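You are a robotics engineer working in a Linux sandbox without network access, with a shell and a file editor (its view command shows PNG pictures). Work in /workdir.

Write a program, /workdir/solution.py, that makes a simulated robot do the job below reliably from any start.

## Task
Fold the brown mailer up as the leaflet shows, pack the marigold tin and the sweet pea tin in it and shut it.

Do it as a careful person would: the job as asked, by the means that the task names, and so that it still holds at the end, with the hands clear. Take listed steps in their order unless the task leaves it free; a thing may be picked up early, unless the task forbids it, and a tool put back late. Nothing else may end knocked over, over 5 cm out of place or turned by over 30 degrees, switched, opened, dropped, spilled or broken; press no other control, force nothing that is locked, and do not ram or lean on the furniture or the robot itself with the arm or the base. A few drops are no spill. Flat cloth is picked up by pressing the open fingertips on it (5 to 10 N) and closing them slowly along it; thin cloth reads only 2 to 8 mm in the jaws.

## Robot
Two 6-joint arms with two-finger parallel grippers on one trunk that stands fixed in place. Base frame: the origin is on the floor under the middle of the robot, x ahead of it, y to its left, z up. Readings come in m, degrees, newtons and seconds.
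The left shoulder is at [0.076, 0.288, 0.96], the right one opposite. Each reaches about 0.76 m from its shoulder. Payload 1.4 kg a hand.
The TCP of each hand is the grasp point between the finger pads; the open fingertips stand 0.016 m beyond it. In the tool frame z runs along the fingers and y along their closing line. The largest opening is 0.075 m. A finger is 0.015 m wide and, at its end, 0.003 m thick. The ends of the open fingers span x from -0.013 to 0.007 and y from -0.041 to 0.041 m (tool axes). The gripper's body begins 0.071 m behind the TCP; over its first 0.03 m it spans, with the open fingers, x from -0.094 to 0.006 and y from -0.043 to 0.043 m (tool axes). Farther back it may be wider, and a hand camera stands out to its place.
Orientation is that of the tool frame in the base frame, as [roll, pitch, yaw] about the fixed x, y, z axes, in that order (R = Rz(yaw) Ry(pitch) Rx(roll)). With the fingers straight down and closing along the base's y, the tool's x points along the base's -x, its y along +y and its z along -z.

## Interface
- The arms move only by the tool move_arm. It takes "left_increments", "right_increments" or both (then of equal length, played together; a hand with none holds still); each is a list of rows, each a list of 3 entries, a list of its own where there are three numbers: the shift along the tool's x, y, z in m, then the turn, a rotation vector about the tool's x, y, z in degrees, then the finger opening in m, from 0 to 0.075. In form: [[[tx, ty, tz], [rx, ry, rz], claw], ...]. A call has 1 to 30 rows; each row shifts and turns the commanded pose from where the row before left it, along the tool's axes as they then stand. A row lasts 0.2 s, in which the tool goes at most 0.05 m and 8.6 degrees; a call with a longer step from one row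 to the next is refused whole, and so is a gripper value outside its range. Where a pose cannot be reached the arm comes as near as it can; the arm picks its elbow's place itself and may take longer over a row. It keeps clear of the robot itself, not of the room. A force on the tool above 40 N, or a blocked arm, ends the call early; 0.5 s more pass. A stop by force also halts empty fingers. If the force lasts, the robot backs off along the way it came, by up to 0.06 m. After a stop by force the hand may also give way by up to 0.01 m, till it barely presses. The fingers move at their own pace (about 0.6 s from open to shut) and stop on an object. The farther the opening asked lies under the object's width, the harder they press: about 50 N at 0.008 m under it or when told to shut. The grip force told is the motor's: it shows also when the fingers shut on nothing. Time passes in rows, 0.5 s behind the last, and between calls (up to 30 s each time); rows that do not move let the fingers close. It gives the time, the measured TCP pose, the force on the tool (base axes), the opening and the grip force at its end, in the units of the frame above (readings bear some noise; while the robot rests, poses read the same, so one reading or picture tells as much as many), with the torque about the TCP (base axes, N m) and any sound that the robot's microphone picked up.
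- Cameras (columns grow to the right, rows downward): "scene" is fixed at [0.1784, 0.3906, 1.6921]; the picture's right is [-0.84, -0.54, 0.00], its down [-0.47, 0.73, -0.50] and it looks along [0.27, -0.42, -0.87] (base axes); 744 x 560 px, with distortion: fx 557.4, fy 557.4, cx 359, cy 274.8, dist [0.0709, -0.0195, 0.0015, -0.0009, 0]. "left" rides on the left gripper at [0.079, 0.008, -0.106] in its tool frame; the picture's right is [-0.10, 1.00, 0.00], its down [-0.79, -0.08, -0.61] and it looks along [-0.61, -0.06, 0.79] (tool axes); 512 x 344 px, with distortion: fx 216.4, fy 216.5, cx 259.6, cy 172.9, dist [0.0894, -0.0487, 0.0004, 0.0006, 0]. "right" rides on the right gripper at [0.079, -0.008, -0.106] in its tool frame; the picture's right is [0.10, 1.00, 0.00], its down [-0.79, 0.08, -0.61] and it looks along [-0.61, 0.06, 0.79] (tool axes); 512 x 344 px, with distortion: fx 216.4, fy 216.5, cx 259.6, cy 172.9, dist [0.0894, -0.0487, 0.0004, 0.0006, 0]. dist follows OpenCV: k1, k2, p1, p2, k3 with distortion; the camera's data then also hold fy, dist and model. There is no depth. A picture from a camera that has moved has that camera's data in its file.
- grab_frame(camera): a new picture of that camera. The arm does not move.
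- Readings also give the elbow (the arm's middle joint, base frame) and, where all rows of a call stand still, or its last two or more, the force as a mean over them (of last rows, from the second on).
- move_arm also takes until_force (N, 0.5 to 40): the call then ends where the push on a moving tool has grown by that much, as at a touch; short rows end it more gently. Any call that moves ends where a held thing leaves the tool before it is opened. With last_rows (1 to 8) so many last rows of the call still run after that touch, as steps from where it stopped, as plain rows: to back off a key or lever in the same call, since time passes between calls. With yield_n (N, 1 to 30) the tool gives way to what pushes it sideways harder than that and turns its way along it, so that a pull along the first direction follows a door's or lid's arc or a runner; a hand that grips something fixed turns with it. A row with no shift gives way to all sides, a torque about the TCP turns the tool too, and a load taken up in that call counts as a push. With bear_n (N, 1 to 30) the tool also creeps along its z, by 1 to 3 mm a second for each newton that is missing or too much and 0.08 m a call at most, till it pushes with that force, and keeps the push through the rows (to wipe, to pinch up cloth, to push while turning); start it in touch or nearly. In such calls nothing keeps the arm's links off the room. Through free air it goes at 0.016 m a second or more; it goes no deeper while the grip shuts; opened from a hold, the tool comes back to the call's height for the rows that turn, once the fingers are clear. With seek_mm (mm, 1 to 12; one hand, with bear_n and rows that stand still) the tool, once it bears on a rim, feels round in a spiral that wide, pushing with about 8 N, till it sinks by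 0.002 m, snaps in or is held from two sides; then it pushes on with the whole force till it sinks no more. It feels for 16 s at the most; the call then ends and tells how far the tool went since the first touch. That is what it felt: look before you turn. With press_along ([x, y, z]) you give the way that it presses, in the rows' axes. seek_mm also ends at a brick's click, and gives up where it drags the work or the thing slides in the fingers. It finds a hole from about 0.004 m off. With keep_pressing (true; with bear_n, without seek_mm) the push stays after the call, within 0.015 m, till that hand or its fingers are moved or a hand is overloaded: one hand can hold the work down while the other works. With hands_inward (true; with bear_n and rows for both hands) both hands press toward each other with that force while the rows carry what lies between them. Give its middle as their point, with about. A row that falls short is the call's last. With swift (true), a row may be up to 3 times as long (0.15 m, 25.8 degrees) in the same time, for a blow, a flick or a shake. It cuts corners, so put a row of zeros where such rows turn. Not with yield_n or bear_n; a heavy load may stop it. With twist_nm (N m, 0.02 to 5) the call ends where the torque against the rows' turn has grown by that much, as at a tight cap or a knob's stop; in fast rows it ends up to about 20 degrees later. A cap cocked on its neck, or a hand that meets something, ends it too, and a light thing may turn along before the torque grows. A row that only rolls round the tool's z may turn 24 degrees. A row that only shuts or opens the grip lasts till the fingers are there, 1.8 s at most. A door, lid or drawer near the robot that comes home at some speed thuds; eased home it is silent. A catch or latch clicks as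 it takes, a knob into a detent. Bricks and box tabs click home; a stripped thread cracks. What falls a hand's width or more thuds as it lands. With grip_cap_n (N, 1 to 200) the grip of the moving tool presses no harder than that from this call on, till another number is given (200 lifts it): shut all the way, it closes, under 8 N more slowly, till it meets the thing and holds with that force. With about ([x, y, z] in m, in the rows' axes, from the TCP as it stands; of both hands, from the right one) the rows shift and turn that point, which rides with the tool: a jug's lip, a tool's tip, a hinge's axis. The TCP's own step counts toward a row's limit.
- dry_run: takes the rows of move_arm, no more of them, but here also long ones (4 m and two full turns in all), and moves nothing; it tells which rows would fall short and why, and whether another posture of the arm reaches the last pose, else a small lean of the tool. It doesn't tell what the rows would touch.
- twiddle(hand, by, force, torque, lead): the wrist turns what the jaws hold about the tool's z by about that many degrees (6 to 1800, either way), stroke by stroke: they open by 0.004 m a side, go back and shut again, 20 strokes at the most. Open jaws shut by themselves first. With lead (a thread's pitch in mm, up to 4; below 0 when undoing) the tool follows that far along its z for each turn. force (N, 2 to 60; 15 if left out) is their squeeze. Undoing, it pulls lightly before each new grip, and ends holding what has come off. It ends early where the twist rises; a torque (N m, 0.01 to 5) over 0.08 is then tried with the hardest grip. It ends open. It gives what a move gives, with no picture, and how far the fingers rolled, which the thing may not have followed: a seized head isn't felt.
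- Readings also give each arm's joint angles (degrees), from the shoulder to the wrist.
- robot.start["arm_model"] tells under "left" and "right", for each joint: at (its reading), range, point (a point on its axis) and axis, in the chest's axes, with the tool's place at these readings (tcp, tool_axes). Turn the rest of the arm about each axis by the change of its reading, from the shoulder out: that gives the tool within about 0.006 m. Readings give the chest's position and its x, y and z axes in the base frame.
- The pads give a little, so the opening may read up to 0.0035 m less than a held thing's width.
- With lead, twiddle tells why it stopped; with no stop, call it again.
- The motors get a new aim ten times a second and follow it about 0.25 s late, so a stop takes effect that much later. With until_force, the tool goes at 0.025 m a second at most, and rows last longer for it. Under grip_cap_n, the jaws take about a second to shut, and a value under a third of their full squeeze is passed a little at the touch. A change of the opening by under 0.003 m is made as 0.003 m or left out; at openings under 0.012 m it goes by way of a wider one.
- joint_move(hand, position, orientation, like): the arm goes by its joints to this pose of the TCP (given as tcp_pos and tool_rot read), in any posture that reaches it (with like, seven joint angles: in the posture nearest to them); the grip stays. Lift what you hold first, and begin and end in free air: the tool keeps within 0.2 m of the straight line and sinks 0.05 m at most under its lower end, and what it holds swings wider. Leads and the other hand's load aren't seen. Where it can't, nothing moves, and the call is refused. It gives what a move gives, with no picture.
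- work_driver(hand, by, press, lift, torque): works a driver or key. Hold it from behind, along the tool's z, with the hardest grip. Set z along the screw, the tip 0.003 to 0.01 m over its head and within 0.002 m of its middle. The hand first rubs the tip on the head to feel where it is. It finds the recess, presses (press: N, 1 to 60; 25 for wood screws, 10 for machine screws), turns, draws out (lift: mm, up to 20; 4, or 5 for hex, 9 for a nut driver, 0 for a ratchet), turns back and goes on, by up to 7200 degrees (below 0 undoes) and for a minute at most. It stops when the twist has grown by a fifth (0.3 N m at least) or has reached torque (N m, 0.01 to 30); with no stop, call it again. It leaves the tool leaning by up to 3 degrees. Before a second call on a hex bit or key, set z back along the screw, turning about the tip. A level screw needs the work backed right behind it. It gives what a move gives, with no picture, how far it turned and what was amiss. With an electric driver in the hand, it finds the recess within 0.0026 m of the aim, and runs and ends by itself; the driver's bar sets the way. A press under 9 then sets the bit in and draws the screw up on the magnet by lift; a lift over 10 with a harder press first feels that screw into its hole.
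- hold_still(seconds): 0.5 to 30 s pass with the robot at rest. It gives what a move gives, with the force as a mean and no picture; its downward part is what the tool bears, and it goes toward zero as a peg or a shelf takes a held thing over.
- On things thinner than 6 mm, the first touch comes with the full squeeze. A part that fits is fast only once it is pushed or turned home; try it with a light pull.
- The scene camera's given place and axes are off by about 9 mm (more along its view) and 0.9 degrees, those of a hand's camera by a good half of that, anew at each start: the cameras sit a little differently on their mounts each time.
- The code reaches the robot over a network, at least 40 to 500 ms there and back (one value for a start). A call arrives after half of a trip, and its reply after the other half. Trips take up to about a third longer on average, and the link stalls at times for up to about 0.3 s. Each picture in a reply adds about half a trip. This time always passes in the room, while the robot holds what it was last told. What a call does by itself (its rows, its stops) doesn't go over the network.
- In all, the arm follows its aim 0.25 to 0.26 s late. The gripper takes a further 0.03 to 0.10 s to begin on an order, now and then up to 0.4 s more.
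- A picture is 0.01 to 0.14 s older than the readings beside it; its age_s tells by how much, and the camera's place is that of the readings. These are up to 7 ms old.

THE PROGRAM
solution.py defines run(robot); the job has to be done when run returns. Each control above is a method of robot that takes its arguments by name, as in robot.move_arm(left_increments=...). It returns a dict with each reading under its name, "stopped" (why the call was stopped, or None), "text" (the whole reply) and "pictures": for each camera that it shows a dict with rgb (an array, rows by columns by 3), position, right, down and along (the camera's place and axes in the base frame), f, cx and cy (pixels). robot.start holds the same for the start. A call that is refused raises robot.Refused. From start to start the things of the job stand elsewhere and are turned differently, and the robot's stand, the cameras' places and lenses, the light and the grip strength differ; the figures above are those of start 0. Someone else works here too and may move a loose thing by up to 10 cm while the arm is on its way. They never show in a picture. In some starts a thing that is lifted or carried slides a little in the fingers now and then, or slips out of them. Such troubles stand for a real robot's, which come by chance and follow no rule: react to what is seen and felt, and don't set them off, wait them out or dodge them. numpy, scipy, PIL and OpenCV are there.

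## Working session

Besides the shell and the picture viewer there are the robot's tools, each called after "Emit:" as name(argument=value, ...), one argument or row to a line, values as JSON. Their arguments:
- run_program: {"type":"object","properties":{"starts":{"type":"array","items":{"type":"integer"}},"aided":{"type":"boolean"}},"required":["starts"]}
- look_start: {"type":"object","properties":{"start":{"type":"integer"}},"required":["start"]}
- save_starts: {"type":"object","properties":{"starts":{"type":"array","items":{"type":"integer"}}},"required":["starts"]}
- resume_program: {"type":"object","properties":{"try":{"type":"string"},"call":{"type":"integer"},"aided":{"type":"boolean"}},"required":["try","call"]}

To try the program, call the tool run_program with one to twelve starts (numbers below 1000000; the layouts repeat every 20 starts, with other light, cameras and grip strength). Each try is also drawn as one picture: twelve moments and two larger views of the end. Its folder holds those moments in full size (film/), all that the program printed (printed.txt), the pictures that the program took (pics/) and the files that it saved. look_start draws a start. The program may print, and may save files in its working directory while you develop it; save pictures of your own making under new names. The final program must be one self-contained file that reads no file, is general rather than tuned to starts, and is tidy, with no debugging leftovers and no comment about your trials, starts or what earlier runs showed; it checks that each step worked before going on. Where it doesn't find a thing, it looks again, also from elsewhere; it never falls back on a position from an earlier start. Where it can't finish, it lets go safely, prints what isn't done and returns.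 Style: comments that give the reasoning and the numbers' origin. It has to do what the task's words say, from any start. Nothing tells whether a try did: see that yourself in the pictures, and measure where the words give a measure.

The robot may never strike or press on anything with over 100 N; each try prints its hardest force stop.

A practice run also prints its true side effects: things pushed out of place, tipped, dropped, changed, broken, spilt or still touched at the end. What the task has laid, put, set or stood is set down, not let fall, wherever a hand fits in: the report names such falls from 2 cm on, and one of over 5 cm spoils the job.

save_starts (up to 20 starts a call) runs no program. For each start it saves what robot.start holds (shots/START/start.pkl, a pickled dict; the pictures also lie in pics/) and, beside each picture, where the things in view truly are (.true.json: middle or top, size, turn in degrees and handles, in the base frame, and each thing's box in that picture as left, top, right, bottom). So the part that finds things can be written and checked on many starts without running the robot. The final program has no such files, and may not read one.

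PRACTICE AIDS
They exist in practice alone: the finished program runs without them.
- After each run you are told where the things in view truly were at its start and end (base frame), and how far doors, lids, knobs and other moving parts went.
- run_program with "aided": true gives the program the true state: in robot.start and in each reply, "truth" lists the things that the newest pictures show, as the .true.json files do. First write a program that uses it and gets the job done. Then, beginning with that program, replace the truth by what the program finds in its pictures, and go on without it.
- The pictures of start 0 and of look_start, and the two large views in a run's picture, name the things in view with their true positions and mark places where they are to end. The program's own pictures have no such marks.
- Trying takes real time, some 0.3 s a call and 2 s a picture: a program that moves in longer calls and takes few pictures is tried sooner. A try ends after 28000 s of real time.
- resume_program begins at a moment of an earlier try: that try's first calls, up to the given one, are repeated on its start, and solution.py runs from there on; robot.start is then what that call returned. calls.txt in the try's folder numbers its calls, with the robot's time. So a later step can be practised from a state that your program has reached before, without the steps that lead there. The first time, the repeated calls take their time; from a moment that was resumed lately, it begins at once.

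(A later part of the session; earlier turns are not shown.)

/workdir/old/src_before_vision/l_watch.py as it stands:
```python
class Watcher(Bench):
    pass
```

```bash
cd /workdir/src; cat f_plan.py h_bench.py i_steps.py
```

```text
class Thing:
    """Something that stands on the table, as a block with rounded corners, whose sides may lean back."""

    def __init__(self, place, half, radius, height, lean=0):
        self.place, self.half, self.radius, self.height, self.lean = place, half, radius, height, lean

    def beside(self, points):
        local = (points[..., :2] - self.place[:2, 3]) @ self.place[:2, :2]
        out = abs(local) - self.half
        return np.linalg.norm(np.maximum(out, 0), axis=-1) + np.minimum(out.max(-1), 0) - self.radius

    def distance(self, points):
        up = points[..., 2] - TABLE
        return np.maximum(self.beside(points) + self.lean * up, up - self.height)


def room_among(things, poses, points):
    """For each pose, how far the points that ride on it stay from all things, up to 40 mm."""
    room, middle = np.full(len(poses), 40.0), (points.min(0) + points.max(0)) / 2
    for thing in things:
        size = np.linalg.norm(points - middle, axis=1).max()
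        near = thing.distance(poses[:, :3, :3] @ middle + poses[:, :3, 3]) < size + 40
        placed_points = points @ poses[near, :3, :3].transpose(0, 2, 1) + poses[near, None, :3, 3]
        room[near] = np.minimum(room[near], thing.distance(placed_points).min(1))
    return room


def arm_room(things, arm, poses, gap):
    """The same for a hand with its wrist and forearm."""
    balls = arm.chain.balls(poses)
    return np.min([room_among(things, poses, hand_points(gap, 3))] +
                  [(thing.distance(balls) - BALLS).min(1) for thing in things], 0)


class Key:
    """A moment of a stroke, in the box's frame: the middle between the fingertips and how the hand is swung
    about it, the opening, the force to exert, the fold angles by then, and whether the tips touch anything.
    A stroke that slides the box also says how far that has `moved` by then."""

    def __init__(self, point, swing=np.eye(3), gap=0, force=(0, 0, 0), angles=None, touching=True, moved=np.eye(4)):
        self.frame, self.gap, self.force = moved @ pose(point, swing), gap, vec(*force)
        self.angles, self.touching, self.moved = angles or {}, touching, moved

    def in_the_way(self, points, T):
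        """The points that the hand, at pose T, is not meant to touch: not those at its tips or between its jaws."""
        if not self.touching:
            return points
        x, y, z = ((points - T[:3, 3]) @ T[:3, :3]).T
        at_tips = x ** 2 + (abs(y) - self.gap / 2) ** 2 + (z - 16) ** 2 < 17 ** 2
        return points[~(at_tips | (0 < self.gap < 15) & (abs(y) < 11) & (z > -60))]


def grasp(R, shift=(0, 0, 0)):
    """The tool's pose in a key's frame, set so that the lowest corner of the 10 x 5 mm tips is on its level."""
    return pose(shift + (5 * abs(R[2, 0]) + 2.3 * abs(R[2, 1])) * Z - 16 * R[:, 2], R)


def leanings(out, leans, cost=0.15, shifts=((0, 0, 0),)):
    """Grasps that close along `out`, each with its cost: the less it leans, the better."""
    least = min(map(np.linalg.norm, shifts))
    return [(grasp(jaws(out, 0, lean, spin), shift), cost * abs(lean) + 0.03 * (np.linalg.norm(shift) - least))
            for lean in leans for spin in (0, 180) for shift in shifts]


def pointings(tilts, shifts=((0, 0, 0),), cost=0.1):
    """Grasps for shut fingers that only press, and so may come from any side."""
    return [(grasp(jaws(turn(Z, way) @ X, tilt, 0, spin), shift), cost * tilt + 0.03 * np.linalg.norm(shift))
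            for tilt in tilts for way in range(0, 360, 15 if tilt else 45) for spin in range(0, 360 if tilt else 45, 45)
            for shift in shifts]


def thinned(points, pitch=5):
    return points[np.unique(np.round(points / pitch) @ vec(1, 1e3, 1e6), return_index=True)[1]]


NO_GO = -99.0


def merit_of(slack, room):
    """Up to 12 degrees of slack in the joints and 12 mm of room count; under 1 and 3 it is not tried."""
    return np.where((slack >= 1) & (room >= 3), np.minimum(slack, 12) + np.minimum(room, 12) - 12, NO_GO)


class Stroke:
    """What a hand does in one go: named runs of keys, and the grasps that might do for them."""

    def __init__(self, grasps, **runs):
        self.grasps, self.costs = np.array([G for G, _ in grasps]), np.array([cost for _, cost in grasps])
        self.runs = runs
        self.keys = [key for run in runs.values() for key in run]
        self.checked = self.keys[:1] + [key for run in runs.values() for key in run[(len(run) - 1) % 3::3]]

    def among(self, angles):
        """Notes where the card stands at each key, given the folds that the stroke leaves alone."""
        cards, rims = ([apply(key.moved, card_points({**angles, **key.angles}, points)) for key in self.checked]
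                       for points in (GRIDS, RIMS))
        self.raised = [points[points[:, 2] > 4] for points in cards]      # what lies flat counts as table
        self.rim = thinned(np.vstack(rims), 8)
        return self

    def reach(self, arm, boxes, bench, usable, keys):
        """The slack and the room among other things, for each place of the box and each usable grasp."""
        slack, room = np.full((2, len(boxes), len(self.grasps)), NO_GO)
        place, which = np.nonzero(np.broadcast_to(usable, slack.shape))
        least, roll = np.full(len(place), 99.0), None
        for key in keys:
            poses = boxes[place] @ key.frame @ self.grasps[which]
            now, before, roll = arm.slack(poses), roll, arm.chain.rough(poses)[0][:, 5]
            if before is not None:
                now[abs(roll - before) > 150] = NO_GO       # the roll would jump from one end of its range to the other
            if key.touching and key.frame[2, 3] < 4:
                now[poses[:, 0, 3] < bench.edge + 15 + key.gap / 2] = NO_GO     # there is no table under the tips
            least = np.minimum(least, now)
            place, which, roll, least = (part[least >= 1] for part in (place, which, roll, least))
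        slack[place, which], room[place, which] = least, 40
        for key in self.checked:
            around = arm_room(bench.things.values(), arm, boxes[place] @ key.frame @ self.grasps[which], key.gap)
            room[place, which] = np.minimum(room[place, which], around - 6)     # their places are less sure
            place, which = (part[around >= 9] for part in (place, which))
        return slack, room

    def room(self, G, arm=None, box=None, busy=()):
        """How far a grasp keeps from card and table, and from `busy`: what the other hand's work sweeps."""
        least = 12
        if any(hand_clearance(self.keys[2].frame @ G, 0, points[::15]) < 3 for points in busy):      # a quick first test
            return 0
        for key, points in zip(self.checked, self.raised):
            T = key.frame @ G
            points = key.in_the_way(np.vstack([points, *(busy if key.touching else ())]), T)
            least = min(least, hand_clearance(T, key.gap, points), apply(T, HAND_CORNERS[:-1])[:, 2].min())
            if arm:
                least = min(least, wrist_clearance(arm.balls_in(box, T), points, 0))
            if least < 3:
                break
        return least

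    def chart(self, arms, boxes, bench):
        """For each arm, the merit of the best grasp at each of many places of the box."""
        card = np.array([self.room(G) for G in self.grasps])
        found = [self.reach(arm, boxes, bench, card >= 3, self.checked) for arm in arms]
        return [(merit_of(slack, np.minimum(room, card)) - self.costs).max(1) for slack, room in found]

    def choose(self, arm, box, bench, busy=(), shy=0):
        """The best grasp at one place, with its merit. `shy` is a cost per mm for keeping toward the other arm."""
        (slack,), (room,) = self.reach(arm, box[None], bench, True, self.keys)
        toward = arm.chain.sense * (box @ self.keys[-1].frame @ self.grasps @ vec(0, 0, -120, 1))[:, 1]
        shyness = shy * (toward - toward.min())
        bound, best, chosen = merit_of(slack, room) - self.costs - shyness, NO_GO, (NO_GO, None)
        for k in np.argsort(-bound):
            if bound[k] <= best + 0.5:
                break
            merit = merit_of(slack[k], min(room[k], self.room(self.grasps[k], arm, box, busy))) - self.costs[k]
            if merit - shyness[k] > best:
                best, chosen = merit - shyness[k], (merit, self.grasps[k])
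        return chosen

    def swept(self, arm, box, G):
        """All that the arm and the card pass through."""
        return thinned(np.vstack(self.raised + [arm_points(key.frame @ G, key.gap, arm.balls_in(box, key.frame @ G))
                                                for key in self.checked]))


class Step:
    """A part of the job that is done with the box in one place: one hand's stroke, while the other may hold."""

    def __init__(self, angles, stroke, hold=None, hands=("left", "right")):
        self.stroke, self.hold, self.hands = stroke.among(angles), hold and hold.among(angles), hands

    def chart(self, boxes, bench):
        """A quick rating of many places. The holding hand is only asked to be able to reach the floor."""
        arms, merits = [bench.arms[hand] for hand in self.hands], np.full(len(boxes), NO_GO)
        free = bench.margin(boxes, self.stroke.rim) > 15
        ratings = self.stroke.chart(arms, boxes[free], bench)
        for arm, rating in zip(arms, ratings) if self.hold else ():
            far = np.linalg.norm(boxes[free, :2, 3] - arm.partner.chain.points[0, :2], axis=1)
            rating -= np.interp(far, (480, 620, 680), (0, 6, 99))
        merits[free] = np.max(ratings, 0)
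        return merits

    def plan(self, box, bench, margin=6):
        """(merit, grip for the stroke, grip for the holding hand) at one place, or None."""
        plans = []
        if bench.margin(box[None], self.stroke.rim)[0] <= margin:
            return None
        for arm in map(bench.arms.get, self.hands):
            tried = None
            for shy in (0, 0.04, 0.2):
                merit, G = self.stroke.choose(arm, box, bench, shy=shy)
                if G is None or np.array_equal(G, tried):
                    continue
                grip, tried = Grip(bench, arm, self.stroke, G), G
                if not self.hold:
                    plans.append((merit, grip, None))
                    break
                held, H = self.hold.choose(arm.partner, box, bench, [self.stroke.swept(arm, box, G)])
                if H is not None:
                    plans.append((min(merit, held + 6), grip, Grip(bench, arm.partner, self.hold, H)))
                if held > 0:
                    break
        return max(plans, key=lambda plan: plan[0], default=None)


class Grip:
    """A stroke as one arm plays it, with the grasp that was chosen."""

    def __init__(self, bench, arm, stroke, G):
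        self.bench, self.arm, self.stroke = bench, arm, stroke
        self.chosen, self.G, self.pinching = G, G @ pose(-arm.extra * Z), False

    def poses(self, keys):
        return [self.bench.box @ key.frame @ self.G for key in keys]

    def come(self):
        first = self.stroke.keys[0]
        self.bench.travel(self.arm, self.poses([first])[0], 0 if self.pinching else first.gap)

    def play(self, run, gap=None, step=7, swing=5, **options):
        """Plays a run, given by its name or as keys."""
        keys = self.stroke.runs[run] if isinstance(run, str) else run
        gap = 0 if self.pinching else [key.gap for key in keys] if gap is None else gap
        self.arm.move(self.poses(keys), gap,
                      [self.bench.box[:3, :3] @ key.force for key in keys], step=step, swing=swing, **options)

    def pinch(self, run, force):
        """Shuts the jaws where a run ends. With a cap on their force they take about a second over it."""
        self.pinching = True
        self.play(self.stroke.runs[run][-1:], grip_cap_n=force)
        self.arm.read(self.arm.robot.hold_still(seconds=0.7))

    def take_hold(self):
        self.play("near", step=20, free=True)
        if "shut" in self.stroke.runs:
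            self.pinch("shut", 20)
        else:
            self.play("press", step=3)

    def let_go(self):
        self.pinching = False
        self.play(self.stroke.runs["away"][:1], grip_cap_n=200)
        self.play("away", step=10)

    def insist(self, run, way=None, tolerance=1.0, most=14):
        """Aims past a run's last key by what the soft arm lags, if need be only along one way."""
        key, more = self.stroke.runs[run][-1], np.zeros(3)
        for _ in range(4):
            lag = self.lag(run) if way is None else max(self.lag(run) @ way, 0) * way
            if np.linalg.norm(lag) < tolerance or np.linalg.norm(more) > most - 1:
                break
            more = (more + lag) * min(1, most / np.linalg.norm(more + lag))
            self.arm.move(self.bench.box @ pose(more) @ key.frame @ self.G, key.gap,
                          self.bench.box[:3, :3] @ key.force, step=4)

    def tip(self):
        """Where the middle between the fingertips has got to, in the box's frame."""
        return (inverse(self.bench.box) @ self.arm.pose() @ inverse(self.G))[:3, 3]

    def lag(self, run):
        return self.stroke.runs[run][-1].frame[:3, 3] - self.tip()


class Bench:
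    """The two arms and what is known of the table; moves the hands about without knocking anything."""

    def __init__(self, robot):
        self.robot = robot
        self.arms = {hand: Arm(robot, hand) for hand in ("left", "right")}
        self.arms["left"].partner, self.arms["right"].partner = self.arms["right"], self.arms["left"]
        self.box, self.angles = None, {}
        self.things, self.edge = {}, 0      # whatever else stands on the table, and the x of its near edge

    def margin(self, boxes, card):
        """How far the card keeps from other things and from the robot, and its floor from the table's edge."""
        nearest = lambda points: (boxes[:, 0, :3] @ points.T).min(1, initial=1e3) + boxes[:, 0, 3]
        return np.min([room_among(self.things.values(), boxes, card), nearest(corners("floor")) - self.edge,
                       nearest(card[card[:, 2] > 100]) - BEAM, nearest(card.mean(0)[None]) - self.edge - 25], 0)

    def rest_pose(self, arm):
        side = -arm.chain.sense
        return pose(vec(300, 530 * side, TABLE + 215), turn(Z, 20 * side) @ jaws(Y))

    def room_for(self, arm, gap):
        """A function that tells how clear the arm and its load keep of everything, at the worst of some poses."""
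        other = arm.partner
        points = np.vstack([arm_points(other.pose(), other.gap, other.chain.balls(other.pose()))] +
                           ([] if self.box is None else [apply(self.box, card_points(self.angles))]))

        def room(poses):
            load = np.vstack([apply(T, arm.load) for T in poses])
            return min(arm_room(self.things.values(), arm, poses, gap).min(), cdist(load, points).min(initial=99),
                       *(thing.distance(load).min(initial=99) for thing in self.things.values()),
                       *(min(hand_clearance(T, gap, points), apply(T, HAND_CORNERS)[:, 2].min() - TABLE,
                             wrist_clearance(balls, points, TABLE)) for T, balls in zip(poses, arm.chain.balls(poses))))

        return room

    def travel(self, arm, T, gap=None):
        """Through free air, straight by the joints or by the shortest detour over the table that keeps clear."""
        opening = arm.opening if gap is None else gap
        room, first, last = self.room_for(arm, arm.gap if len(arm.load) else opening), arm.aim, arm.posture(T)
        need = min(20, room(np.array([arm.goal(), T])) - 3)
        clear = lambda poses: arm.slack(poses).min() > -3 and room(poses) > need
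        lifts = [vec(0, -a, b, c, 0, 0) for a in (0, 12, 24, 36) for b, c in ((0, 0), (-15, 15), (15, 0))]
        bound = lambda q: np.clip(q, *(arm.chain.limits + [3, -3]).T)
        rest = arm.posture(self.rest_pose(arm))
        ways = [[first, bound(first + a), *via, bound(last + b), last] for a in lifts for b in lifts for via in ([], [rest])]
        ways.sort(key=lambda way: abs(np.diff(way, axis=0) * vec(1, 1, 1, 0.5, 0.5, 0.2)).sum())
        known = {}
        for way in ways:
            legs = [(a, b) for a, b in zip(way, way[1:]) if abs(a - b).max() > 0.01]
            for a, b in legs:
                key = (a.tobytes(), b.tobytes())
                known[key] = known[key] if key in known else clear(np.array(arm.between(a, b)))
                if not known[key]:
                    break
            else:
                arm.move([P for a, b in legs for P in arm.between(a, b)] + [T], opening, step=45, swing=8, free=True)
                return arm.make_sure()
        raise NoWay(f"there is no free way for the {arm.hand} hand")

    def park(self, arm):
        if np.linalg.norm(difference(arm.goal(), self.rest_pose(arm))) > 5:
            self.travel(arm, self.rest_pose(arm))


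def floor_hold(spots):
    return hold_stroke(vec(0, 0, 0), [(u, v, 0) for u, v in spots])


def prise_step(name, angles):
    edge, out, length = PRISED[name]
    return Step(angles, prise_stroke(name, vec(*edge, 0), out, length))


def wall_step(name, angles):
    stroke, clear = (front_stroke(), (5, 18)) if name == "front" else (back_stroke(), (-24, -36))
    return Step(angles, stroke, floor_hold(product((-35, 0, 35), clear)))


def side_hold(side):
    return floor_hold((-side_of(side) * u, v) for u in (20, 45, 65) for v in (-15, 15))


def ear_step(name, angles):
    return Step(angles, ear_stroke(name, angles), side_hold(name))


def flap_step(side, angles):
    return Step(angles, flap_stroke(side), side_hold(side))


def roll_step(side, angles):
    return Step(angles, roll_stroke(side, angles), side_hold(side))


def wing_step(side, angles):
    return Step(angles, wing_stroke(side, angles), floor_hold((-side_of(side) * u, v) for u in (0, 25, 50) for v in (-25, 0)))


def tuck_step(angles):
    return Step(angles, tuck_stroke(angles), carry_stroke([np.eye(4)], sides=True))


def pack_step(spot, hand, angles):
    axes = [jaws(turn(Z, way) @ Y, 0, lean) for way in range(0, 360, 15) for lean in range(-27, 28, 9)]
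    return Step(angles, tin_stroke(vec(*spot, CARD), tin_grasps(axes), 60, 66), hands=[hand])


def lower_step(angles):
    return Step(angles, lower_stroke(angles))


def lid_step(angles):
    return Step(angles, lid_stroke(angles), stop_stroke())


PRISED = {"left inner": ((-193, 0), -X, 50.3), "right inner": ((193, 0), X, 50.3),
          "front": ((25, -105.4), FRONT, 51.9), "tuck": ((0, 257), BACK, 47.2)}
```

```bash
cd /workdir/src; cat g_strokes.py
```

```text
FRONT, BACK = -Y, Y


def side_of(name):
    return 1 if name.startswith("right") else -1


def tilted(out, tilt):
    return turn(np.cross(Z, out), tilt)


def blend(table, count):
    """Rows of numbers filled in evenly, `count` steps from each given row to the next."""
    table = np.array(table, float)
    return [row for a, b in zip(table, table[1:]) for row in np.linspace(a, b, count + 1)[1:]]


def prise_stroke(name, edge, out, length):
    """Starts a flap that lies flat. One fingertip presses the card at the crease, the other stands on the table
    and is shut against the flap's edge; then the hand rolls about the crease and friction carries the edge up."""
    wide, press = length + 6 * NOTCH, 14 * -Z
    level = tilted(out, 3)      # the outer tip stands lower, by the card's thickness

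    def key(gap, reach, swing, height=CARD, **more):
        pivot = edge + (reach - gap - FINGER) * out + height * Z
        return Key(pivot + swing @ out * (gap / 2 + FINGER), swing, gap, **more)

    rolls = [key(length - 2 * NOTCH, 0, tilted(out, -a), force=0.5 * press, angles={name: a}) for a in (3, 24, 37)]
    return Stroke(leanings(out, range(-30, 31, 6), 0.3),
                  above=[key(wide, 6, level, 45, touching=False)], near=[key(wide, 6, level, 10)],
                  land=[key(wide, 6, level, force=press)],
                  shut=[key(wide - k * NOTCH, max(0, 6 - k * NOTCH), level, force=press) for k in range(1, 9)],
                  start=rolls[:2], lift=rolls[2:], free=[key(wide, 16, tilted(out, -37), force=0.3 * press, angles={name: 14})],
                  away=[key(wide, 16, tilted(out, -t), h, angles={name: 14}) for t, h in ((37, 12), (18, 50))])


def hold_stroke(spot, shifts):
    """Shut fingertips press the floor on the table, hard enough for some 7 N of friction."""
    above = [Key(spot + 75 * Z, touching=False)]
    return Stroke(pointings(range(0, 56, 11), shifts), above=above, near=[Key(spot + 10 * Z)],
                  press=[Key(spot), Key(spot + CARD * Z, force=-12 * Z)], away=[Key(spot + 10 * Z)] + above)


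def wedge_runs(edge, out):
    """Shut fingers, laid low, slide under an edge that has been prised up."""
    key = lambda reach, height, **more: Key(edge + reach * out + (height + 2.4) * Z, tilted(out, WEDGE), **more)
    return dict(above=[key(16, 45, touching=False)], near=[key(12, 8), key(7, 0.5)], under=[key(-5, 0.5)])


def wall_key(name, out, along, radius, angle, tilt, pushing=True, **others):
    """A fingertip on the outer face of the front or back wall."""
    angles = {name: angle, **others}
    point, way = on_panel(name, angles, along, out[1] * (53.5 + radius), FINGER)
    # The crease takes about 50 N mm to start and twice that when folded right over; past 140 degrees
    # the flat ears meet the side flaps and have to be bent back as well.
    torque = 45 + 0.35 * angle + 7 * max(angle - 138, 0)
    return Key(point, tilted(out, tilt), force=pushing * way * torque / radius, angles=angles)


def overfold_runs(name, out, along, first, others=lambda angle: {}):
    """Card springs back by up to 66 degrees, so a wall that is to stand has to go to about 150."""
    key = lambda angle, pushing: wall_key(name, out, along, 41, angle, 50, pushing, **others(angle))
    stands = {name: 91, **others(91), **{f'{side} {name} ear': -30 for side in ('left', 'right')}}
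    back = [key(a, False) for a in np.linspace(155, 70, 9)]
    for left in back[-3:]:
        left.angles = stands
    clear = vec(along, 0, 0) + 90 * out
    return dict(over=[key(a, True) for a in np.linspace(first, 165, 13)], back=back,
                away=[Key(clear + h * Z, tilted(out, 50), angles=stands, touching=False) for h in (40, 70)])


def front_stroke():
    along = 25      # beside the notch
    rise = [wall_key("front", FRONT, along, *row) for row in blend([(47, 5, WEDGE), (46, 35, WEDGE), (42, 65, 50)], 4)]
    return Stroke(leanings(FRONT, range(-30, 31, 10)), **wedge_runs(vec(along, -105.4, 0), FRONT), rise=rise,
                  **overfold_runs("front", FRONT, along, 72))


def back_stroke():
    """The back wall has no free edge. So the fingertip lifts the tuck's edge, and slides down under lid and
    wall as these get steep enough to make room for the hand."""
    rise = []
    for v, back, lid, tuck in blend([(252, 0, 0, 12), (250, 16, 15, 15), (200, 24, 22, 12), (155, 46, 21, 12),
                                     (97, 66, 8, 12)], 5):
        angles = dict(back=back, lid=lid, tuck=tuck)
        point, way = on_panel("tuck" if v > 209.8 else "lid" if v > 105.4 else "back", angles, 0, v, FINGER)
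        rise.append(Key(point, tilted(BACK, WEDGE), force=way * (60 + 0.35 * back) / (v - 53.5), angles=angles))
    # In the end the lid comes to lie on the hand that holds the floor, and gives a little there.
    lid = lambda angle: dict(lid=np.clip(132 - angle, -33, 6), tuck=np.clip(140 - angle, -14, 11))
    return Stroke(leanings(BACK, range(-30, 31, 10)), **wedge_runs(vec(0, 257, 0), BACK), rise=rise,
                  **overfold_runs("back", BACK, 0, 72, lid))


def ear_stroke(name, angles):
    """A fingertip sweeps the ear round its upright crease, and so far on that it springs back to square.

    It pushes low down and leans away from the ear: a push higher up would tip the wall in and jam the ear on the
    side flap. Behind, the hand has to come in under the lid's wing, and turns along to bring its wide side past it.
    """
    side, wall = side_of(name), -1 if "front" in name else 1

    def key(radius, angle, now, torque=0, height=None, **more):
        turned = max(angle, 0)
        height = np.interp(angle, (-40, 0, 70, 150), (20, 10, 10, 22)) if height is None else height
        point, way = on_panel(name, {**angles, name: angle}, side * (83.4 + radius), wall * (53.5 + height), 5)
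        heading, tilt = (17 - 0.43 * turned, 42 + 0.08 * turned) if wall > 0 else (0.3 * turned - 35, 35)
        swing = turn(Z, side * heading) @ tilted(side * X, tilt)
        return Key(point, swing, force=way * torque / radius, angles={name: now}, **more)

    rest = angles.get(name, 0)
    return Stroke(leanings(side * X, range(-10, 11, 5), 0.2) if wall > 0 else pointings((0, 8), cost=0.3),
                  above=[key(42, rest - 22, rest, height=72, touching=False)],
                  near=[key(40, rest - 22, rest, touching=False)],
                  over=[key(38, a, a + 10, 15 + 0.15 * a) for a in np.linspace(rest, 155, 15)],
                  back=[key(38, a, max(a + 10, 85)) for a in np.linspace(140, 55, 7)],
                  away=[key(55, 50, 85, height=h, touching=False) for h in (30, 75)])


def side_angles(side, outer, top, inner):
    """Once a side flap is upright, it holds the ears square, and they hold the front and back wall."""
    held = dict.fromkeys(("front", "back", f"{side} front ear", f"{side} back ear"), 90) if outer >= 90 else {}
    return {**held, f"{side} outer": min(outer, 90), f"{side} top": top, f"{side} inner": inner}


def flap_key(side, radius, outer, top, inner, tilt, gap=0, off=0, **more):
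    """The inner fingertip on the side flap's last panel, or `off` it."""
    out, angles = side_of(side) * X, side_angles(side, outer, top, inner)
    point, way = on_panel(f"{side} inner", {**angles, f"{side} outer": outer}, out[0] * (142.7 + radius), 0, 1.2 + off)
    swing, force = tilted(out, tilt), (off == 0) * way * (35 + 0.25 * inner) / radius
    return Key(point + swing @ out * (gap + FINGER) / 2, swing, gap, force, angles, **more)


def side_grasps(side):
    return leanings(side_of(side) * X, range(-48, 49, 6), 0.1, [(0, v, 0) for v in (-20, -10, 0, 10, 20)])


def flap_stroke(side):
    """Raises the side flap until the outer wall stands against the ears. Let go, it sinks back to about 50 degrees."""
    out, sunk = side_of(side) * X, (50, 14, 14)
    rise = blend([(45, 0, 0, 12, WEDGE), (44, 25, 6, 17, WEDGE), (42, 60, 16, 26, 45), (38, 95, 30, 30, 30)], 5)
    return Stroke(side_grasps(side), **wedge_runs(193 * out, out), rise=[flap_key(side, *row) for row in rise],
                  back=[flap_key(side, *row, off=2) for row in blend([rise[-1], (35, *sunk, 35)], 5)],
                  away=[flap_key(side, r, *sunk, 35, off=25, touching=False) for r in (35, 60)])


def roll_stroke(side, angles):
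    """The inner of two open fingers rolls the flap over the ears. The jaws come down astride the wall, which takes
    the inner wall down. Shut lightly and slid down the wall, they drag its tabs into the floor's slots."""
    out, now = side_of(side) * X, [angles[f"{side} {part}"] for part in ("outer", "top", "inner")]

    def astride(height, gap, top, inner, down=0):
        """The outer finger lies along the wall's outer face, at u = 86.5."""
        return Key((86.5 - gap / 2) * out + height * Z, gap=gap, force=-down * Z, angles=side_angles(side, 90, top, inner))

    over = blend([(27, *now, 30), (27, 92, 28, 24, 20), (27, 92, 48, 42, 5), (28, 92, 58, 52, 0)], 5)
    done = side_angles(side, 90, 90, 90)
    return Stroke(side_grasps(side), above=[flap_key(side, 70, *now, 30, 46, 25, touching=False)],
                  near=[flap_key(side, 27, *now, 30, 46, 18, touching=False)],
                  over=[flap_key(side, *row, 46) for row in over],
                  down=[astride(32, 40, 66, 62, 2), astride(15, 37, 74, 70, 2)],
                  shut=[astride(h, gap, 94 - 0.55 * gap, 94.5 - 0.65 * gap) for h, gap in ((15, 27), (24, 17), (27, 7))],
                  home=[astride(h, 6.5, 90, 90, down) for h, down in ((25, 10), (21, 14))],
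                  away=[Key(83.3 * out + h * Z, gap=30, angles=done, touching=h < 50) for h in (22, 75)])


def wing_stroke(side, angles):
    """The front one of two open fingers sweeps the wing round, low down so that the lid does not fold instead.
    Then the other finger is behind the lid, and the jaws fold the wing right over."""
    name, sign, lid = f"{side} wing", side_of(side), angles["lid"]

    def key(fold, radius, gap, give=0, height=44, off=0, **more):
        folds = {"back": 90, "lid": lid + give, name: fold}
        point, way = on_panel(name, folds, sign * (78 + radius), 105.4 + height, 1.5 + off)
        force = (off == 0 and fold < 135) * way * (35 + 0.2 * fold) / radius
        return Key(point + (gap + FINGER) / 2 * BACK, gap=gap, force=force, angles=folds, **more)

    rest = angles.get(name, 0)
    sweep = blend([(rest, 28, 48, 0, 36), (max(rest, 35), 30, 48, 14, 38), (max(rest, 65), 32, 48, 12, 42),
                   (100, 31, 48, 4, 44), (125, 29, 42, 0, 44)], 3)
    shut = [key(fold, 28, gap) for fold, gap in ((140, 22), (160, 12), (172, 6))]
    away = [Key(vec(sign * u, 40, w), gap=70, angles={name: 95}, touching=u < 120) for u, w in ((62, 92), (100, 105), (135, 135))]
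    above, near = (key(rest, 28, 48, 0, 36, 18, touching=False) for _ in range(2))
    above.frame[:3, 3] += 40 * sign * X + 30 * Z
    return Stroke(leanings(BACK, [sign * lean for lean in range(-80, -49, 5)], 0), above=[above], near=[near],
                  sweep=[key(*row) for row in sweep], shut=shut, away=away)


def tuck_stroke(angles):
    """The jaws take the tuck by its faces and bend it to 105 degrees. It must not go further: it is the tuck's
    spring against the front wall that keeps the lid shut. The lid is bent back meanwhile, which spares the wrist
    a wide swing and leaves room for packing."""
    def key(lid, tuck, radius=31, gap=CARD, **more):
        folds = dict(back=90, lid=lid, tuck=tuck)
        T = panel_poses(folds)["tuck"]
        return Key(apply(T, (0, 209.8 + radius, CARD / 2)), T[:3, :3] @ turn(X, -90), gap, angles=folds, **more)

    lid, tuck = angles["lid"], angles["tuck"]
    return Stroke(leanings(Y, range(-60, 61, 10), 0.05, [(u, 0, 0) for u in (-40, 0, 40)]),
                  above=[key(lid, tuck, 80, gap=55, touching=False)], near=[key(lid, tuck, gap=55)], shut=[key(lid, tuck)],
                  bend=[key(*row) for row in blend([(lid, tuck), (-62, 105)], 10)],
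                  back=[key(*row) for row in blend([(-62, 105), (-29, 58)], 5)],
                  away=[key(-29, 58, r, gap=40, touching=r < 50) for r in (31, 80)])


def tin_stroke(spot, grasps, opening, lift):
    """Down to a tin's place and up again, with the fingertips at half its height."""
    key = lambda height: Key(spot + (TIN_HEIGHT / 2 + height) * Z, gap=opening, touching=False)
    return Stroke(grasps, above=[key(lift)], near=[key(30), key(8)], down=[key(0)], away=[key(0), key(30), key(lift)])


def tin_grasps(axes):
    """The pads' middles, 6 mm behind the tips, lie on the tin's axis."""
    return [(grasp(R, 6 * R[:, 2] * [1, 1, 0]), 12 + 12 * R[2, 2]) for R in axes]


def tuck_key(lid, tuck, spare=6, off=0, **more):
    """The front finger on the tuck's outer face, or `off` it; the hand so tilted that the other is `spare` over the lid."""
    folds, gap, radius = dict(back=90, lid=lid, tuck=tuck), 38, 31
    point, way = on_panel("tuck", folds, 0, 209.8 + radius, 1 + off)
    swing = tilted(FRONT, np.degrees(np.arcsin((radius * sin(tuck) + spare) / gap)) + lid - 90)
    force = (off == 0) * way * np.clip(0.045 * (tuck - 55), 0, 2.3)
    return Key(point + swing @ BACK * gap / 2, swing, gap, force, folds, **more)


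def lower_stroke(angles):
    """Folds the lid half down, so that it springs back to about 25 degrees and leaves room for a hand behind it."""
    def key(lid, tuck, off=0, **more):
        point = on_panel("tuck", dict(back=90, lid=lid, tuck=tuck), 0, 209.8 + 34, FINGER + off)[0]
        return Key(point, tilted(FRONT, 0.3 * (lid + tuck) - 14), angles=dict(lid=lid, tuck=tuck), **more)

    lid, tuck = angles["lid"], angles["tuck"]
    return Stroke(leanings(FRONT, range(-40, 41, 10), 0.1), above=[key(lid, tuck, 40, touching=False)],
                  near=[key(lid, tuck, 12, touching=False)], draw=[key(*row) for row in blend([(lid, tuck), (58, tuck + 12)], 10)],
                  away=[key(a, tuck, off) for a, off in ((50, 2), (38, 2), (25, 4), (25, 45))])


def lid_stroke(angles):
    """The front one of two open fingers bends the tuck in while the other keeps the lid from rising; the tuck's edge
    clears the front wall from a bend of 102 degrees on. Once it is inside, the finger on top presses the lid home.

    At first the lid has to give way faster than the tuck, or the fingertip would slip toward the crease.
    """
    def on_top(lid, tilt, gap, off=0, down=0, **more):
        folds, swing = dict(back=90, lid=lid, tuck=180 - lid), tilted(FRONT, tilt)
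        return Key(on_panel("lid", folds, 0, 195, off)[0] + swing @ FRONT * gap / 2, swing, gap, -down * Z, folds, **more)

    lid, tuck = angles["lid"], angles["tuck"]
    low = min(lid + 22, 53)
    draw = blend([(lid, tuck, 6), (low, tuck + 13, 5), (low + 2, 85, 3), (low + 4, 109, 0), (69, 109, 0)], 4)
    return Stroke(leanings(FRONT, range(-40, 41, 10), 0.1), above=[tuck_key(lid, tuck, off=40, touching=False)],
                  near=[tuck_key(lid, tuck, off=12, touching=False)], draw=[tuck_key(*row) for row in draw],
                  press=[on_top(69, 14, 38, 0, 1), on_top(72, 8, 50, 0, 1), on_top(81, 8, 50, 0, 3), on_top(90, 8, 50, 0, 5)],
                  away=[on_top(90, 8, 50, off, touching=off < 50) for off in (0, 10, 60)])


def stop_stroke():
    """Shut fingertips stand against the back wall, so that the box cannot slide away from a push on the tuck."""
    key = lambda off, height, **more: Key(vec(0, 54.3 + off, height), **more)
    clear = [key(15, 35, touching=False), key(30, 70, touching=False)]
    return Stroke(pointings(range(11, 67, 11)), above=clear[1:], near=clear[:1], press=[key(3, 35)], away=clear)


def carry_stroke(way, sides=False):
    """The jaws take the front wall, or a finished side wall, by its faces, and slide the box along `way`,
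    its poses in its present frame. With a way that goes nowhere they just hold it."""
    key = lambda height, moved=np.eye(4), gap=CARD, **more: Key((27 + height) * Z, gap=gap, moved=moved, **more)
    grasps = leanings(FRONT, range(-50, 51, 10), 0.1, [(u, -54, 0) for u in (-45, -25, 25, 45)])
    grasps += leanings(X, range(-50, 51, 10), 0.1, [(u, v, 0) for u in (-83, 83) for v in (-25, 0)]) * sides
    return Stroke(grasps, above=[key(55, gap=40, touching=False)], near=[key(0, gap=40)], shut=[key(0)],
                  slide=[key(3, T) for T in way[:-1]] + [key(0, way[-1])],
                  away=[key(height, way[-1], gap=30, touching=height == 0) for height in (0, 55)])


def drag_stroke(way):
    """Open fingertips press an outer wall and draw the flat blank along `way`, its poses in its present frame."""
    key = lambda height, moved=np.eye(4), **more: Key(height * Z, gap=70, moved=moved, **more)
    press = -8 * Z
    return Stroke(leanings(Y, range(-30, 31, 10), 0.15, [(u, 0, 0) for u in (-112, 112)]),
                  above=[key(50, touching=False)], near=[key(10)], press=[key(CARD, force=press)],
                  slide=[key(CARD, T, force=press + 3 * unit(way[-1][:3, 3] + 1e-6)) for T in way],
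                  away=[key(h, way[-1]) for h in (CARD, 10, 50)])
```

```bash
cd /workdir/src; cat l_watch.py l_xsurvey.py m_mover.py n_job.py
```

```text
def sightings(arm, target, distances):
    """Tool poses that have the target above the fingers in the hand's picture: from all round, in all rolls."""
    camera = arm.mount @ pose(0 * Z, turn(X, 18))
    axes = np.array([turn(Z, way) @ turn(Y, 180 - slant) @ turn(Z, roll)
                     for way in range(0, 360, 30) for slant in (10, 27, 44) for roll in range(0, 360, 30)])
    return np.concatenate([pose(target - distance * axes[:, :, 2], axes) @ inverse(camera) for distance in distances])


class Watcher(Bench):
    """Takes the pictures, and keeps what is known of the box up to date."""

    def __init__(self, robot):
        super().__init__(robot)
        self.scene, self.casts = camera_pose(robot.start["pictures"]["scene"]), {}
        self.doubts = dict(scene=(15, 1.5), left=(15, 4), right=(15, 4))      # in mm and degrees, till calibrated

    def look(self, camera):
        picture, arm = self.robot.grab_frame(camera=camera)["pictures"][camera], self.arms.get(camera)
        if arm:     # the picture comes with a fresher reading of the arm's pose
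            arm.q = arm.chain.solve(camera_pose(picture) @ inverse(arm.given_mount), arm.q)[0]
        parts = [BEAM_POINTS] + [part for each in self.arms.values() for part in each.parts(each is not arm)]
        view = View(picture, arm.pose() @ arm.mount if arm else self.scene, self.doubts[camera], parts, self.casts.get(camera))
        self.casts[camera] = view.cast
        view.discount(lambda spots: np.all([spots[:, 0] > self.edge, np.linalg.norm(spots[:, :2] - (350, 100), axis=1) < 650] +
                                           [thing.beside(spots) > 12 for thing in self.things.values()], 0))
        return view

    def look_at(self, target, arms=None, distances=(300, 370, 450), liking=lambda arm, poses: 0, room=35):
        """Takes a picture from the best of the poses in reach: near, liked, and not far from where the arm is."""
        choices = []
        for arm in arms or self.arms.values():
            poses = sightings(arm, target, distances)
            slack = arm.slack(poses)
            poses, slack = poses[slack > 2], slack[slack > 2]
            far = np.linalg.norm((poses @ arm.mount)[:, :3, 3] - target, axis=1)
            way = abs(arm.chain.rough(poses)[0] - arm.aim) @ vec(1, 1, 1, 0.5, 0.5, 0.2)
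            merits = np.minimum(slack, 8) - far / 20 - way / 40 + liking(arm, poses)
            choices += [(merit, arm, T) for merit, T in zip(merits, poses)]
        rooms = {arm: self.room_for(arm, 75) for arm in self.arms.values()}
        for _, arm, T in sorted(choices, key=lambda choice: -choice[0]):
            if rooms[arm](T[None]) > room and apply(T, HAND_CORNERS)[:, 2].min() > TABLE + 50:
                with suppress(NoWay):
                    self.travel(arm, T, 75)
                    return arm, self.look(arm.hand)
        raise Trouble("no hand can get a view")


FLAT = thinned(card_points({}), 22)
FIXED = np.full(3 + len(HINGES), 1e-3)


class Surveyor(Watcher):
    """Finds what is on the table, and measures the robot against the flat blank."""

    def survey(self):
        self.find_blank()
        shots, touches, scenes = [], [], []
        for arm in self.arms.values():
            self.park(arm.partner)
            for distances in [(340, 420)] * 2 + [(210, 260, 340)] * 6:
                self.add_shot(arm, distances, shots)
                self.box = calibrate(shots, touches, self.box)
            scenes.append(self.look("scene"))
            touches.append(self.touch(arm))
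            self.box = calibrate(shots, touches, self.box)
            self.doubts[arm.hand] = (1, 0.25)
        self.shots, self.touches = shots, touches

    def find_blank(self):
        views = [self.look("scene")]
        for arm in self.arms.values():
            self.park(arm)
        for x, y in ((330, 150), (330, 400), (330, -150), (450, 100)):
            arm, view = self.look_at(vec(x, y, TABLE), distances=(400, 460), liking=lambda arm, poses: -poses[:, 0, 3] / 20)
            views += [view, self.look("scene")]
            self.park(arm)
            place = search(views, lambda view: view.card, FLAT, (380, 100, 0), (210, 420, 174), (21, 21, 12))[0]
            found = [self.blank_in(view, place) for view in views]
            place, share = max(found, key=lambda pair: pair[1])
            if share > 0.6:
                self.box = placed(*place)
                # Till the leaflet is found, the hands keep to this side of the blank's far end.
                self.things["leaflet"] = Thing(placed(place[0] + 500, place[1], 0), vec(300, 600), 0, 330, 0.3)
                return
        raise Trouble("the mailer is nowhere to be seen")

    def blank_in(self, view, near):
        """Where one view has the blank, and the share of it that it shows there."""
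        for spans, steps in (((64, 64, 16), (8, 8, 4)), ((9, 9, 4), (3, 3, 1))):
            near, share = search([view], lambda view: view.card, FLAT, near, spans, steps)
        return near, share

    def camera_on_blank(self, view):
        """The view's camera in the blank's frame and the covariance of that, or None if it does not show the blank."""
        place, share = self.blank_in(view, placement(self.box))
        view.camera = self.box @ inverse(placed(*place)) @ view.camera
        view.doubt = np.repeat((15, 4), 3)
        shape, covariance, (view,) = fit(Shape(self.box, {}), [view], FIXED, (30, 30, 24, 18, 14, 10, 7, 5, 3, 2, 2))
        clear, weight = shape.edges(view, 2)[3:]
        self.note = (share, weight.sum(), (clear * weight).sum())
        if share > 0.25 and (clear * weight).sum() > 0.6 * weight.sum() > 30:
            return inverse(self.box) @ view.camera, covariance[-6:, -6:]
        return None

    def add_shot(self, arm, distances, shots):
        """Looks at the blank in a posture that differs as much as may be from the earlier ones."""
        earlier = np.array([arm.chain.home] + [shot[1] for shot in shots if shot[0] is arm])
        unlike = lambda arm, poses: cdist(*(q * vec(1, 1, 1, 1, 1, 0.35) for q in (arm.chain.rough(poses)[0], earlier))).min(1) / 3
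        view = self.look_at(apply(self.box, 30 * Y), [arm], distances, unlike)[1]
        seen = self.camera_on_blank(view)
        if seen:
            # The joints' play adds about 1 mm and 0.3 degrees to what the picture leaves open.
            weights = np.linalg.inv(np.linalg.cholesky(seen[1] + np.diag(np.repeat((1, 0.3), 3) ** 2)))
            marks = fingertip_marks(arm.gap)
            pixels = [find_fingertip(view.picture, near) for near in project(view.picture, arm.mount, marks)]
            found = [pixel is not None for pixel in pixels]
            shots.append((arm, arm.q, seen[0], weights, marks[found], np.reshape(list(compress(pixels, found)), (-1, 2)), view.picture))

    def touch(self, arm):
        """Sets the shut fingertips lightly on the card, which tells their length."""
        stroke = floor_hold(product((-110, 0, 110), (-30, 30)))
        plan = Step({}, stroke, hands=[arm.hand]).plan(self.box, self, -100)
        grip = plan[1]
        grip.come()
        grip.play("near", step=20, free=True)
        arm.settle()
        grip.play([Key(CARD * Z, force=-4 * Z)], step=3)
        touch = arm, arm.q, apply(inverse(grip.chosen), apply(grip.chosen, 16 * Z) * [1, 1, 0])
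        grip.play("away", step=10)
        return touch


PLACES = np.array(list(product(range(225, 560, 25), range(-30, 451, 30), range(-180, 180, 15))), float)
BOXES = np.array([placed(*place) for place in PLACES])
MOVE_COST = 7       # so much merit is given up rather than move the box


def turned_near(place, other):
    """The same place, with its yaw counted so that it is within half a turn of the other's."""
    return place - 360 * np.round((place - other)[..., 2:] / 360) * Z


def haul(place, other):
    """How far apart two places of the box are; a degree counts as 3 mm."""
    return np.linalg.norm((turned_near(place, other) - other) * [1, 1, 3], axis=-1)


def line(place, other):
    return list(np.linspace(place, turned_near(other, place), int(haul(place, other) / 14) + 2)[1:])


class Mover(Surveyor):
    """The arms cannot point back at their shoulders, so the box has to be turned and shifted to suit each step."""

    def outlook(self, steps):
        """What each place is worth for these steps to come, if the box is moved whenever that pays."""
        worth = np.zeros(len(PLACES))
        for name, step in reversed(steps):
            if name not in self.charts:
                self.charts[name] = step().chart(BOXES, self)
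            worth += self.charts[name] - self.charts[name].max()
            worth = np.maximum(worth - worth.max(), -MOVE_COST)
        return worth

    def way_to(self, goal):
        """Places along a free way for the box: straight, or else round one corner."""
        now, card = placement(self.box), thinned(card_points(self.angles, RIMS), 8)
        margin = min(15, self.margin(self.box[None], card)[0] - 2)
        corners = PLACES[self.margin(BOXES, card) > 15]
        for corner in [goal, *corners[np.argsort(haul(corners, now) + haul(corners, goal))[:600]]]:
            way = line(now, corner)
            way += line(way[-1], goal)
            if self.margin(np.array([placed(*place) for place in way]), card).min() > margin:
                return way
        return None

    def best_place(self, step, chart, later):
        worth = chart - chart.max() + self.outlook(later) - haul(PLACES, placement(self.box)) / 150
        for _ in range(25):
            k = worth.argmax()
            if chart[k] <= NO_GO / 2:
                break
            plan = step.plan(BOXES[k], self)
            if plan and plan[0] > chart[k] - 4 and self.way_to(PLACES[k]):
                return PLACES[k]
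            worth[haul(PLACES, PLACES[k]) < 50] -= 3       # its neighbours are likely to fail alike
            worth[k] = -np.inf
        raise Trouble("there is no place for the box where the arms can work on it")

    def arrange(self, make_step, later):
        """Returns the grips for a step, once the box lies where that step can be done."""
        goal = None
        for _ in range(10):
            step = make_step()
            chart, plan = step.chart(BOXES, self), step.plan(self.box, self)
            arrived = goal is not None and haul(placement(self.box), goal) < 25
            if plan and (arrived or plan[0] > chart.max() - MOVE_COST):
                return plan[1:]
            if goal is None or arrived:
                goal = self.best_place(step, chart, later)
            self.slide_toward(goal)
        raise Trouble("the box does not get to its place")

    def slide_toward(self, goal):
        """Slides the box as far along its way as one hand can in one go."""
        flat = self.angles.get("front", 0) < 60
        way = [inverse(self.box) @ placed(*place) for place in self.way_to(goal) or ()]
        for count in range(len(way), 0, -max(1, len(way) // 8)):
            stroke = drag_stroke(way[:count]) if flat else carry_stroke(way[:count], self.latched == 2)
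            plan = Step(self.angles, stroke).plan(self.box, self, -20)
            if plan:
                break
        else:
            raise Trouble("no hand can slide the box")
        grip = self.begin(*plan[1:])
        grip.take_hold()
        grip.play("slide", step=14 if flat else 20)
        grip.let_go()
        self.box = self.box @ way[count - 1]
        self.end(grip)

    def begin(self, grip, holder=None):
        """Brings the hands to their strokes; each checks with its own camera where the box is before it goes down."""
        self.park(grip.arm if holder else grip.arm.partner)
        if holder:
            holder.come()
            self.aim_at_box(holder.arm)
            holder.take_hold()
        grip.come()
        self.aim_at_box(grip.arm)
        return grip

    def end(self, grip, holder=None):
        if holder:
            holder.let_go()
        self.inspect()


class Job(Mover):
    def wedge(self, grip):
        grip.play("near", step=15, free=True)
        grip.arm.settle()
        grip.play("under", step=3)

    def overfold(self, grip):
        grip.play("over")
        grip.insist("over", unit(grip.stroke.runs["over"][-1].force))
        grip.play("back")
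        grip.play("away", step=12)

    def raise_wall(self, grip):
        self.wedge(grip)
        grip.play("rise")
        self.overfold(grip)

    def fold_ear(self, grip):
        grip.play("near", step=15, free=True)
        grip.arm.settle()
        self.overfold(grip)

    def raise_flap(self, grip):
        self.wedge(grip)
        grip.play("rise")
        grip.play("back")
        grip.play("away", step=12)

    def roll_flap(self, grip):
        grip.play("near", step=15, free=True)
        grip.play("over")
        grip.play("down", step=4)
        clicks = grip.arm.clicks
        grip.play("shut")
        grip.pinch("shut", 4)
        for key in grip.stroke.runs["home"]:
            if grip.arm.clicks == clicks:
                grip.play([key])
        grip.play(grip.stroke.runs["away"][:1])
        grip.let_go()

    def fold_wing(self, grip):
        grip.play("near", step=15, free=True)
        grip.arm.settle()
        grip.play("sweep")
        grip.play("shut")
        grip.pinch("shut", 50)
        grip.let_go()

    def bend_tuck(self, grip):
        grip.play("near", step=15, free=True)
        grip.pinch("shut", 15)
        grip.play("bend", step=10, swing=7)
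        grip.play("back", step=10, swing=7)
        grip.let_go()

    def pack(self, name, spot, later):
        """Takes a tin with the same lean of the hand that setting it down needs, so that it stays level."""
        place = self.things[name].place[:3, 3]
        arm = min(self.arms.values(), key=lambda arm: np.linalg.norm(arm.chain.points[0] - place))
        put = self.arrange(lambda: pack_step(spot, arm.hand, self.angles), later)[0]
        grasps = [(pose(0 * Z, turn(Z, way)) @ put.chosen, 0) for way in range(0, 360, 10)]
        picking = lambda grasps: tin_stroke(apply(inverse(self.box), self.things[name].place[:3, 3] + BOARD * Z), grasps, 75, 50)
        stroke, around = picking(grasps).among(self.angles), self.things
        self.things = {key: thing for key, thing in around.items() if key not in (name, "board")}
        G, self.things = stroke.choose(arm, self.box, self)[1], around
        if G is None:
            raise Trouble(f"the {name} is out of reach")
        self.park(arm.partner)
        Grip(self, arm, stroke, G).come()
        pick = Grip(self, arm, picking([(G, 0)]), G)
        pick.play("near", step=15, free=True)
        arm.settle()
        pick.play("down")
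        pick.pinch("down", 25)
        tin = self.things.pop(name)
        arm.load = apply(inverse(arm.pose()) @ tin.place, [(TIN_RADIUS * cos(a), TIN_RADIUS * sin(a), BOARD) for a in range(0, 360, 20)])
        pick.play("away", step=12)
        put.pinching = True
        put.come()
        self.aim_at_box(arm)
        put.play("above")
        arm.settle()
        put.play("near", step=10)
        put.play("down", step=3)
        arm.load = np.zeros((0, 3))
        put.let_go()
        self.inspect()

    def lower_lid(self, grip):
        grip.play("near", step=15, free=True)
        grip.play("draw")
        grip.play("away")

    def shut_lid(self, grip):
        grip.play("near", step=15, free=True)
        grip.arm.settle()
        grip.play("draw", step=5)
        grip.play("press", step=4)
        grip.play("away", step=12)
```

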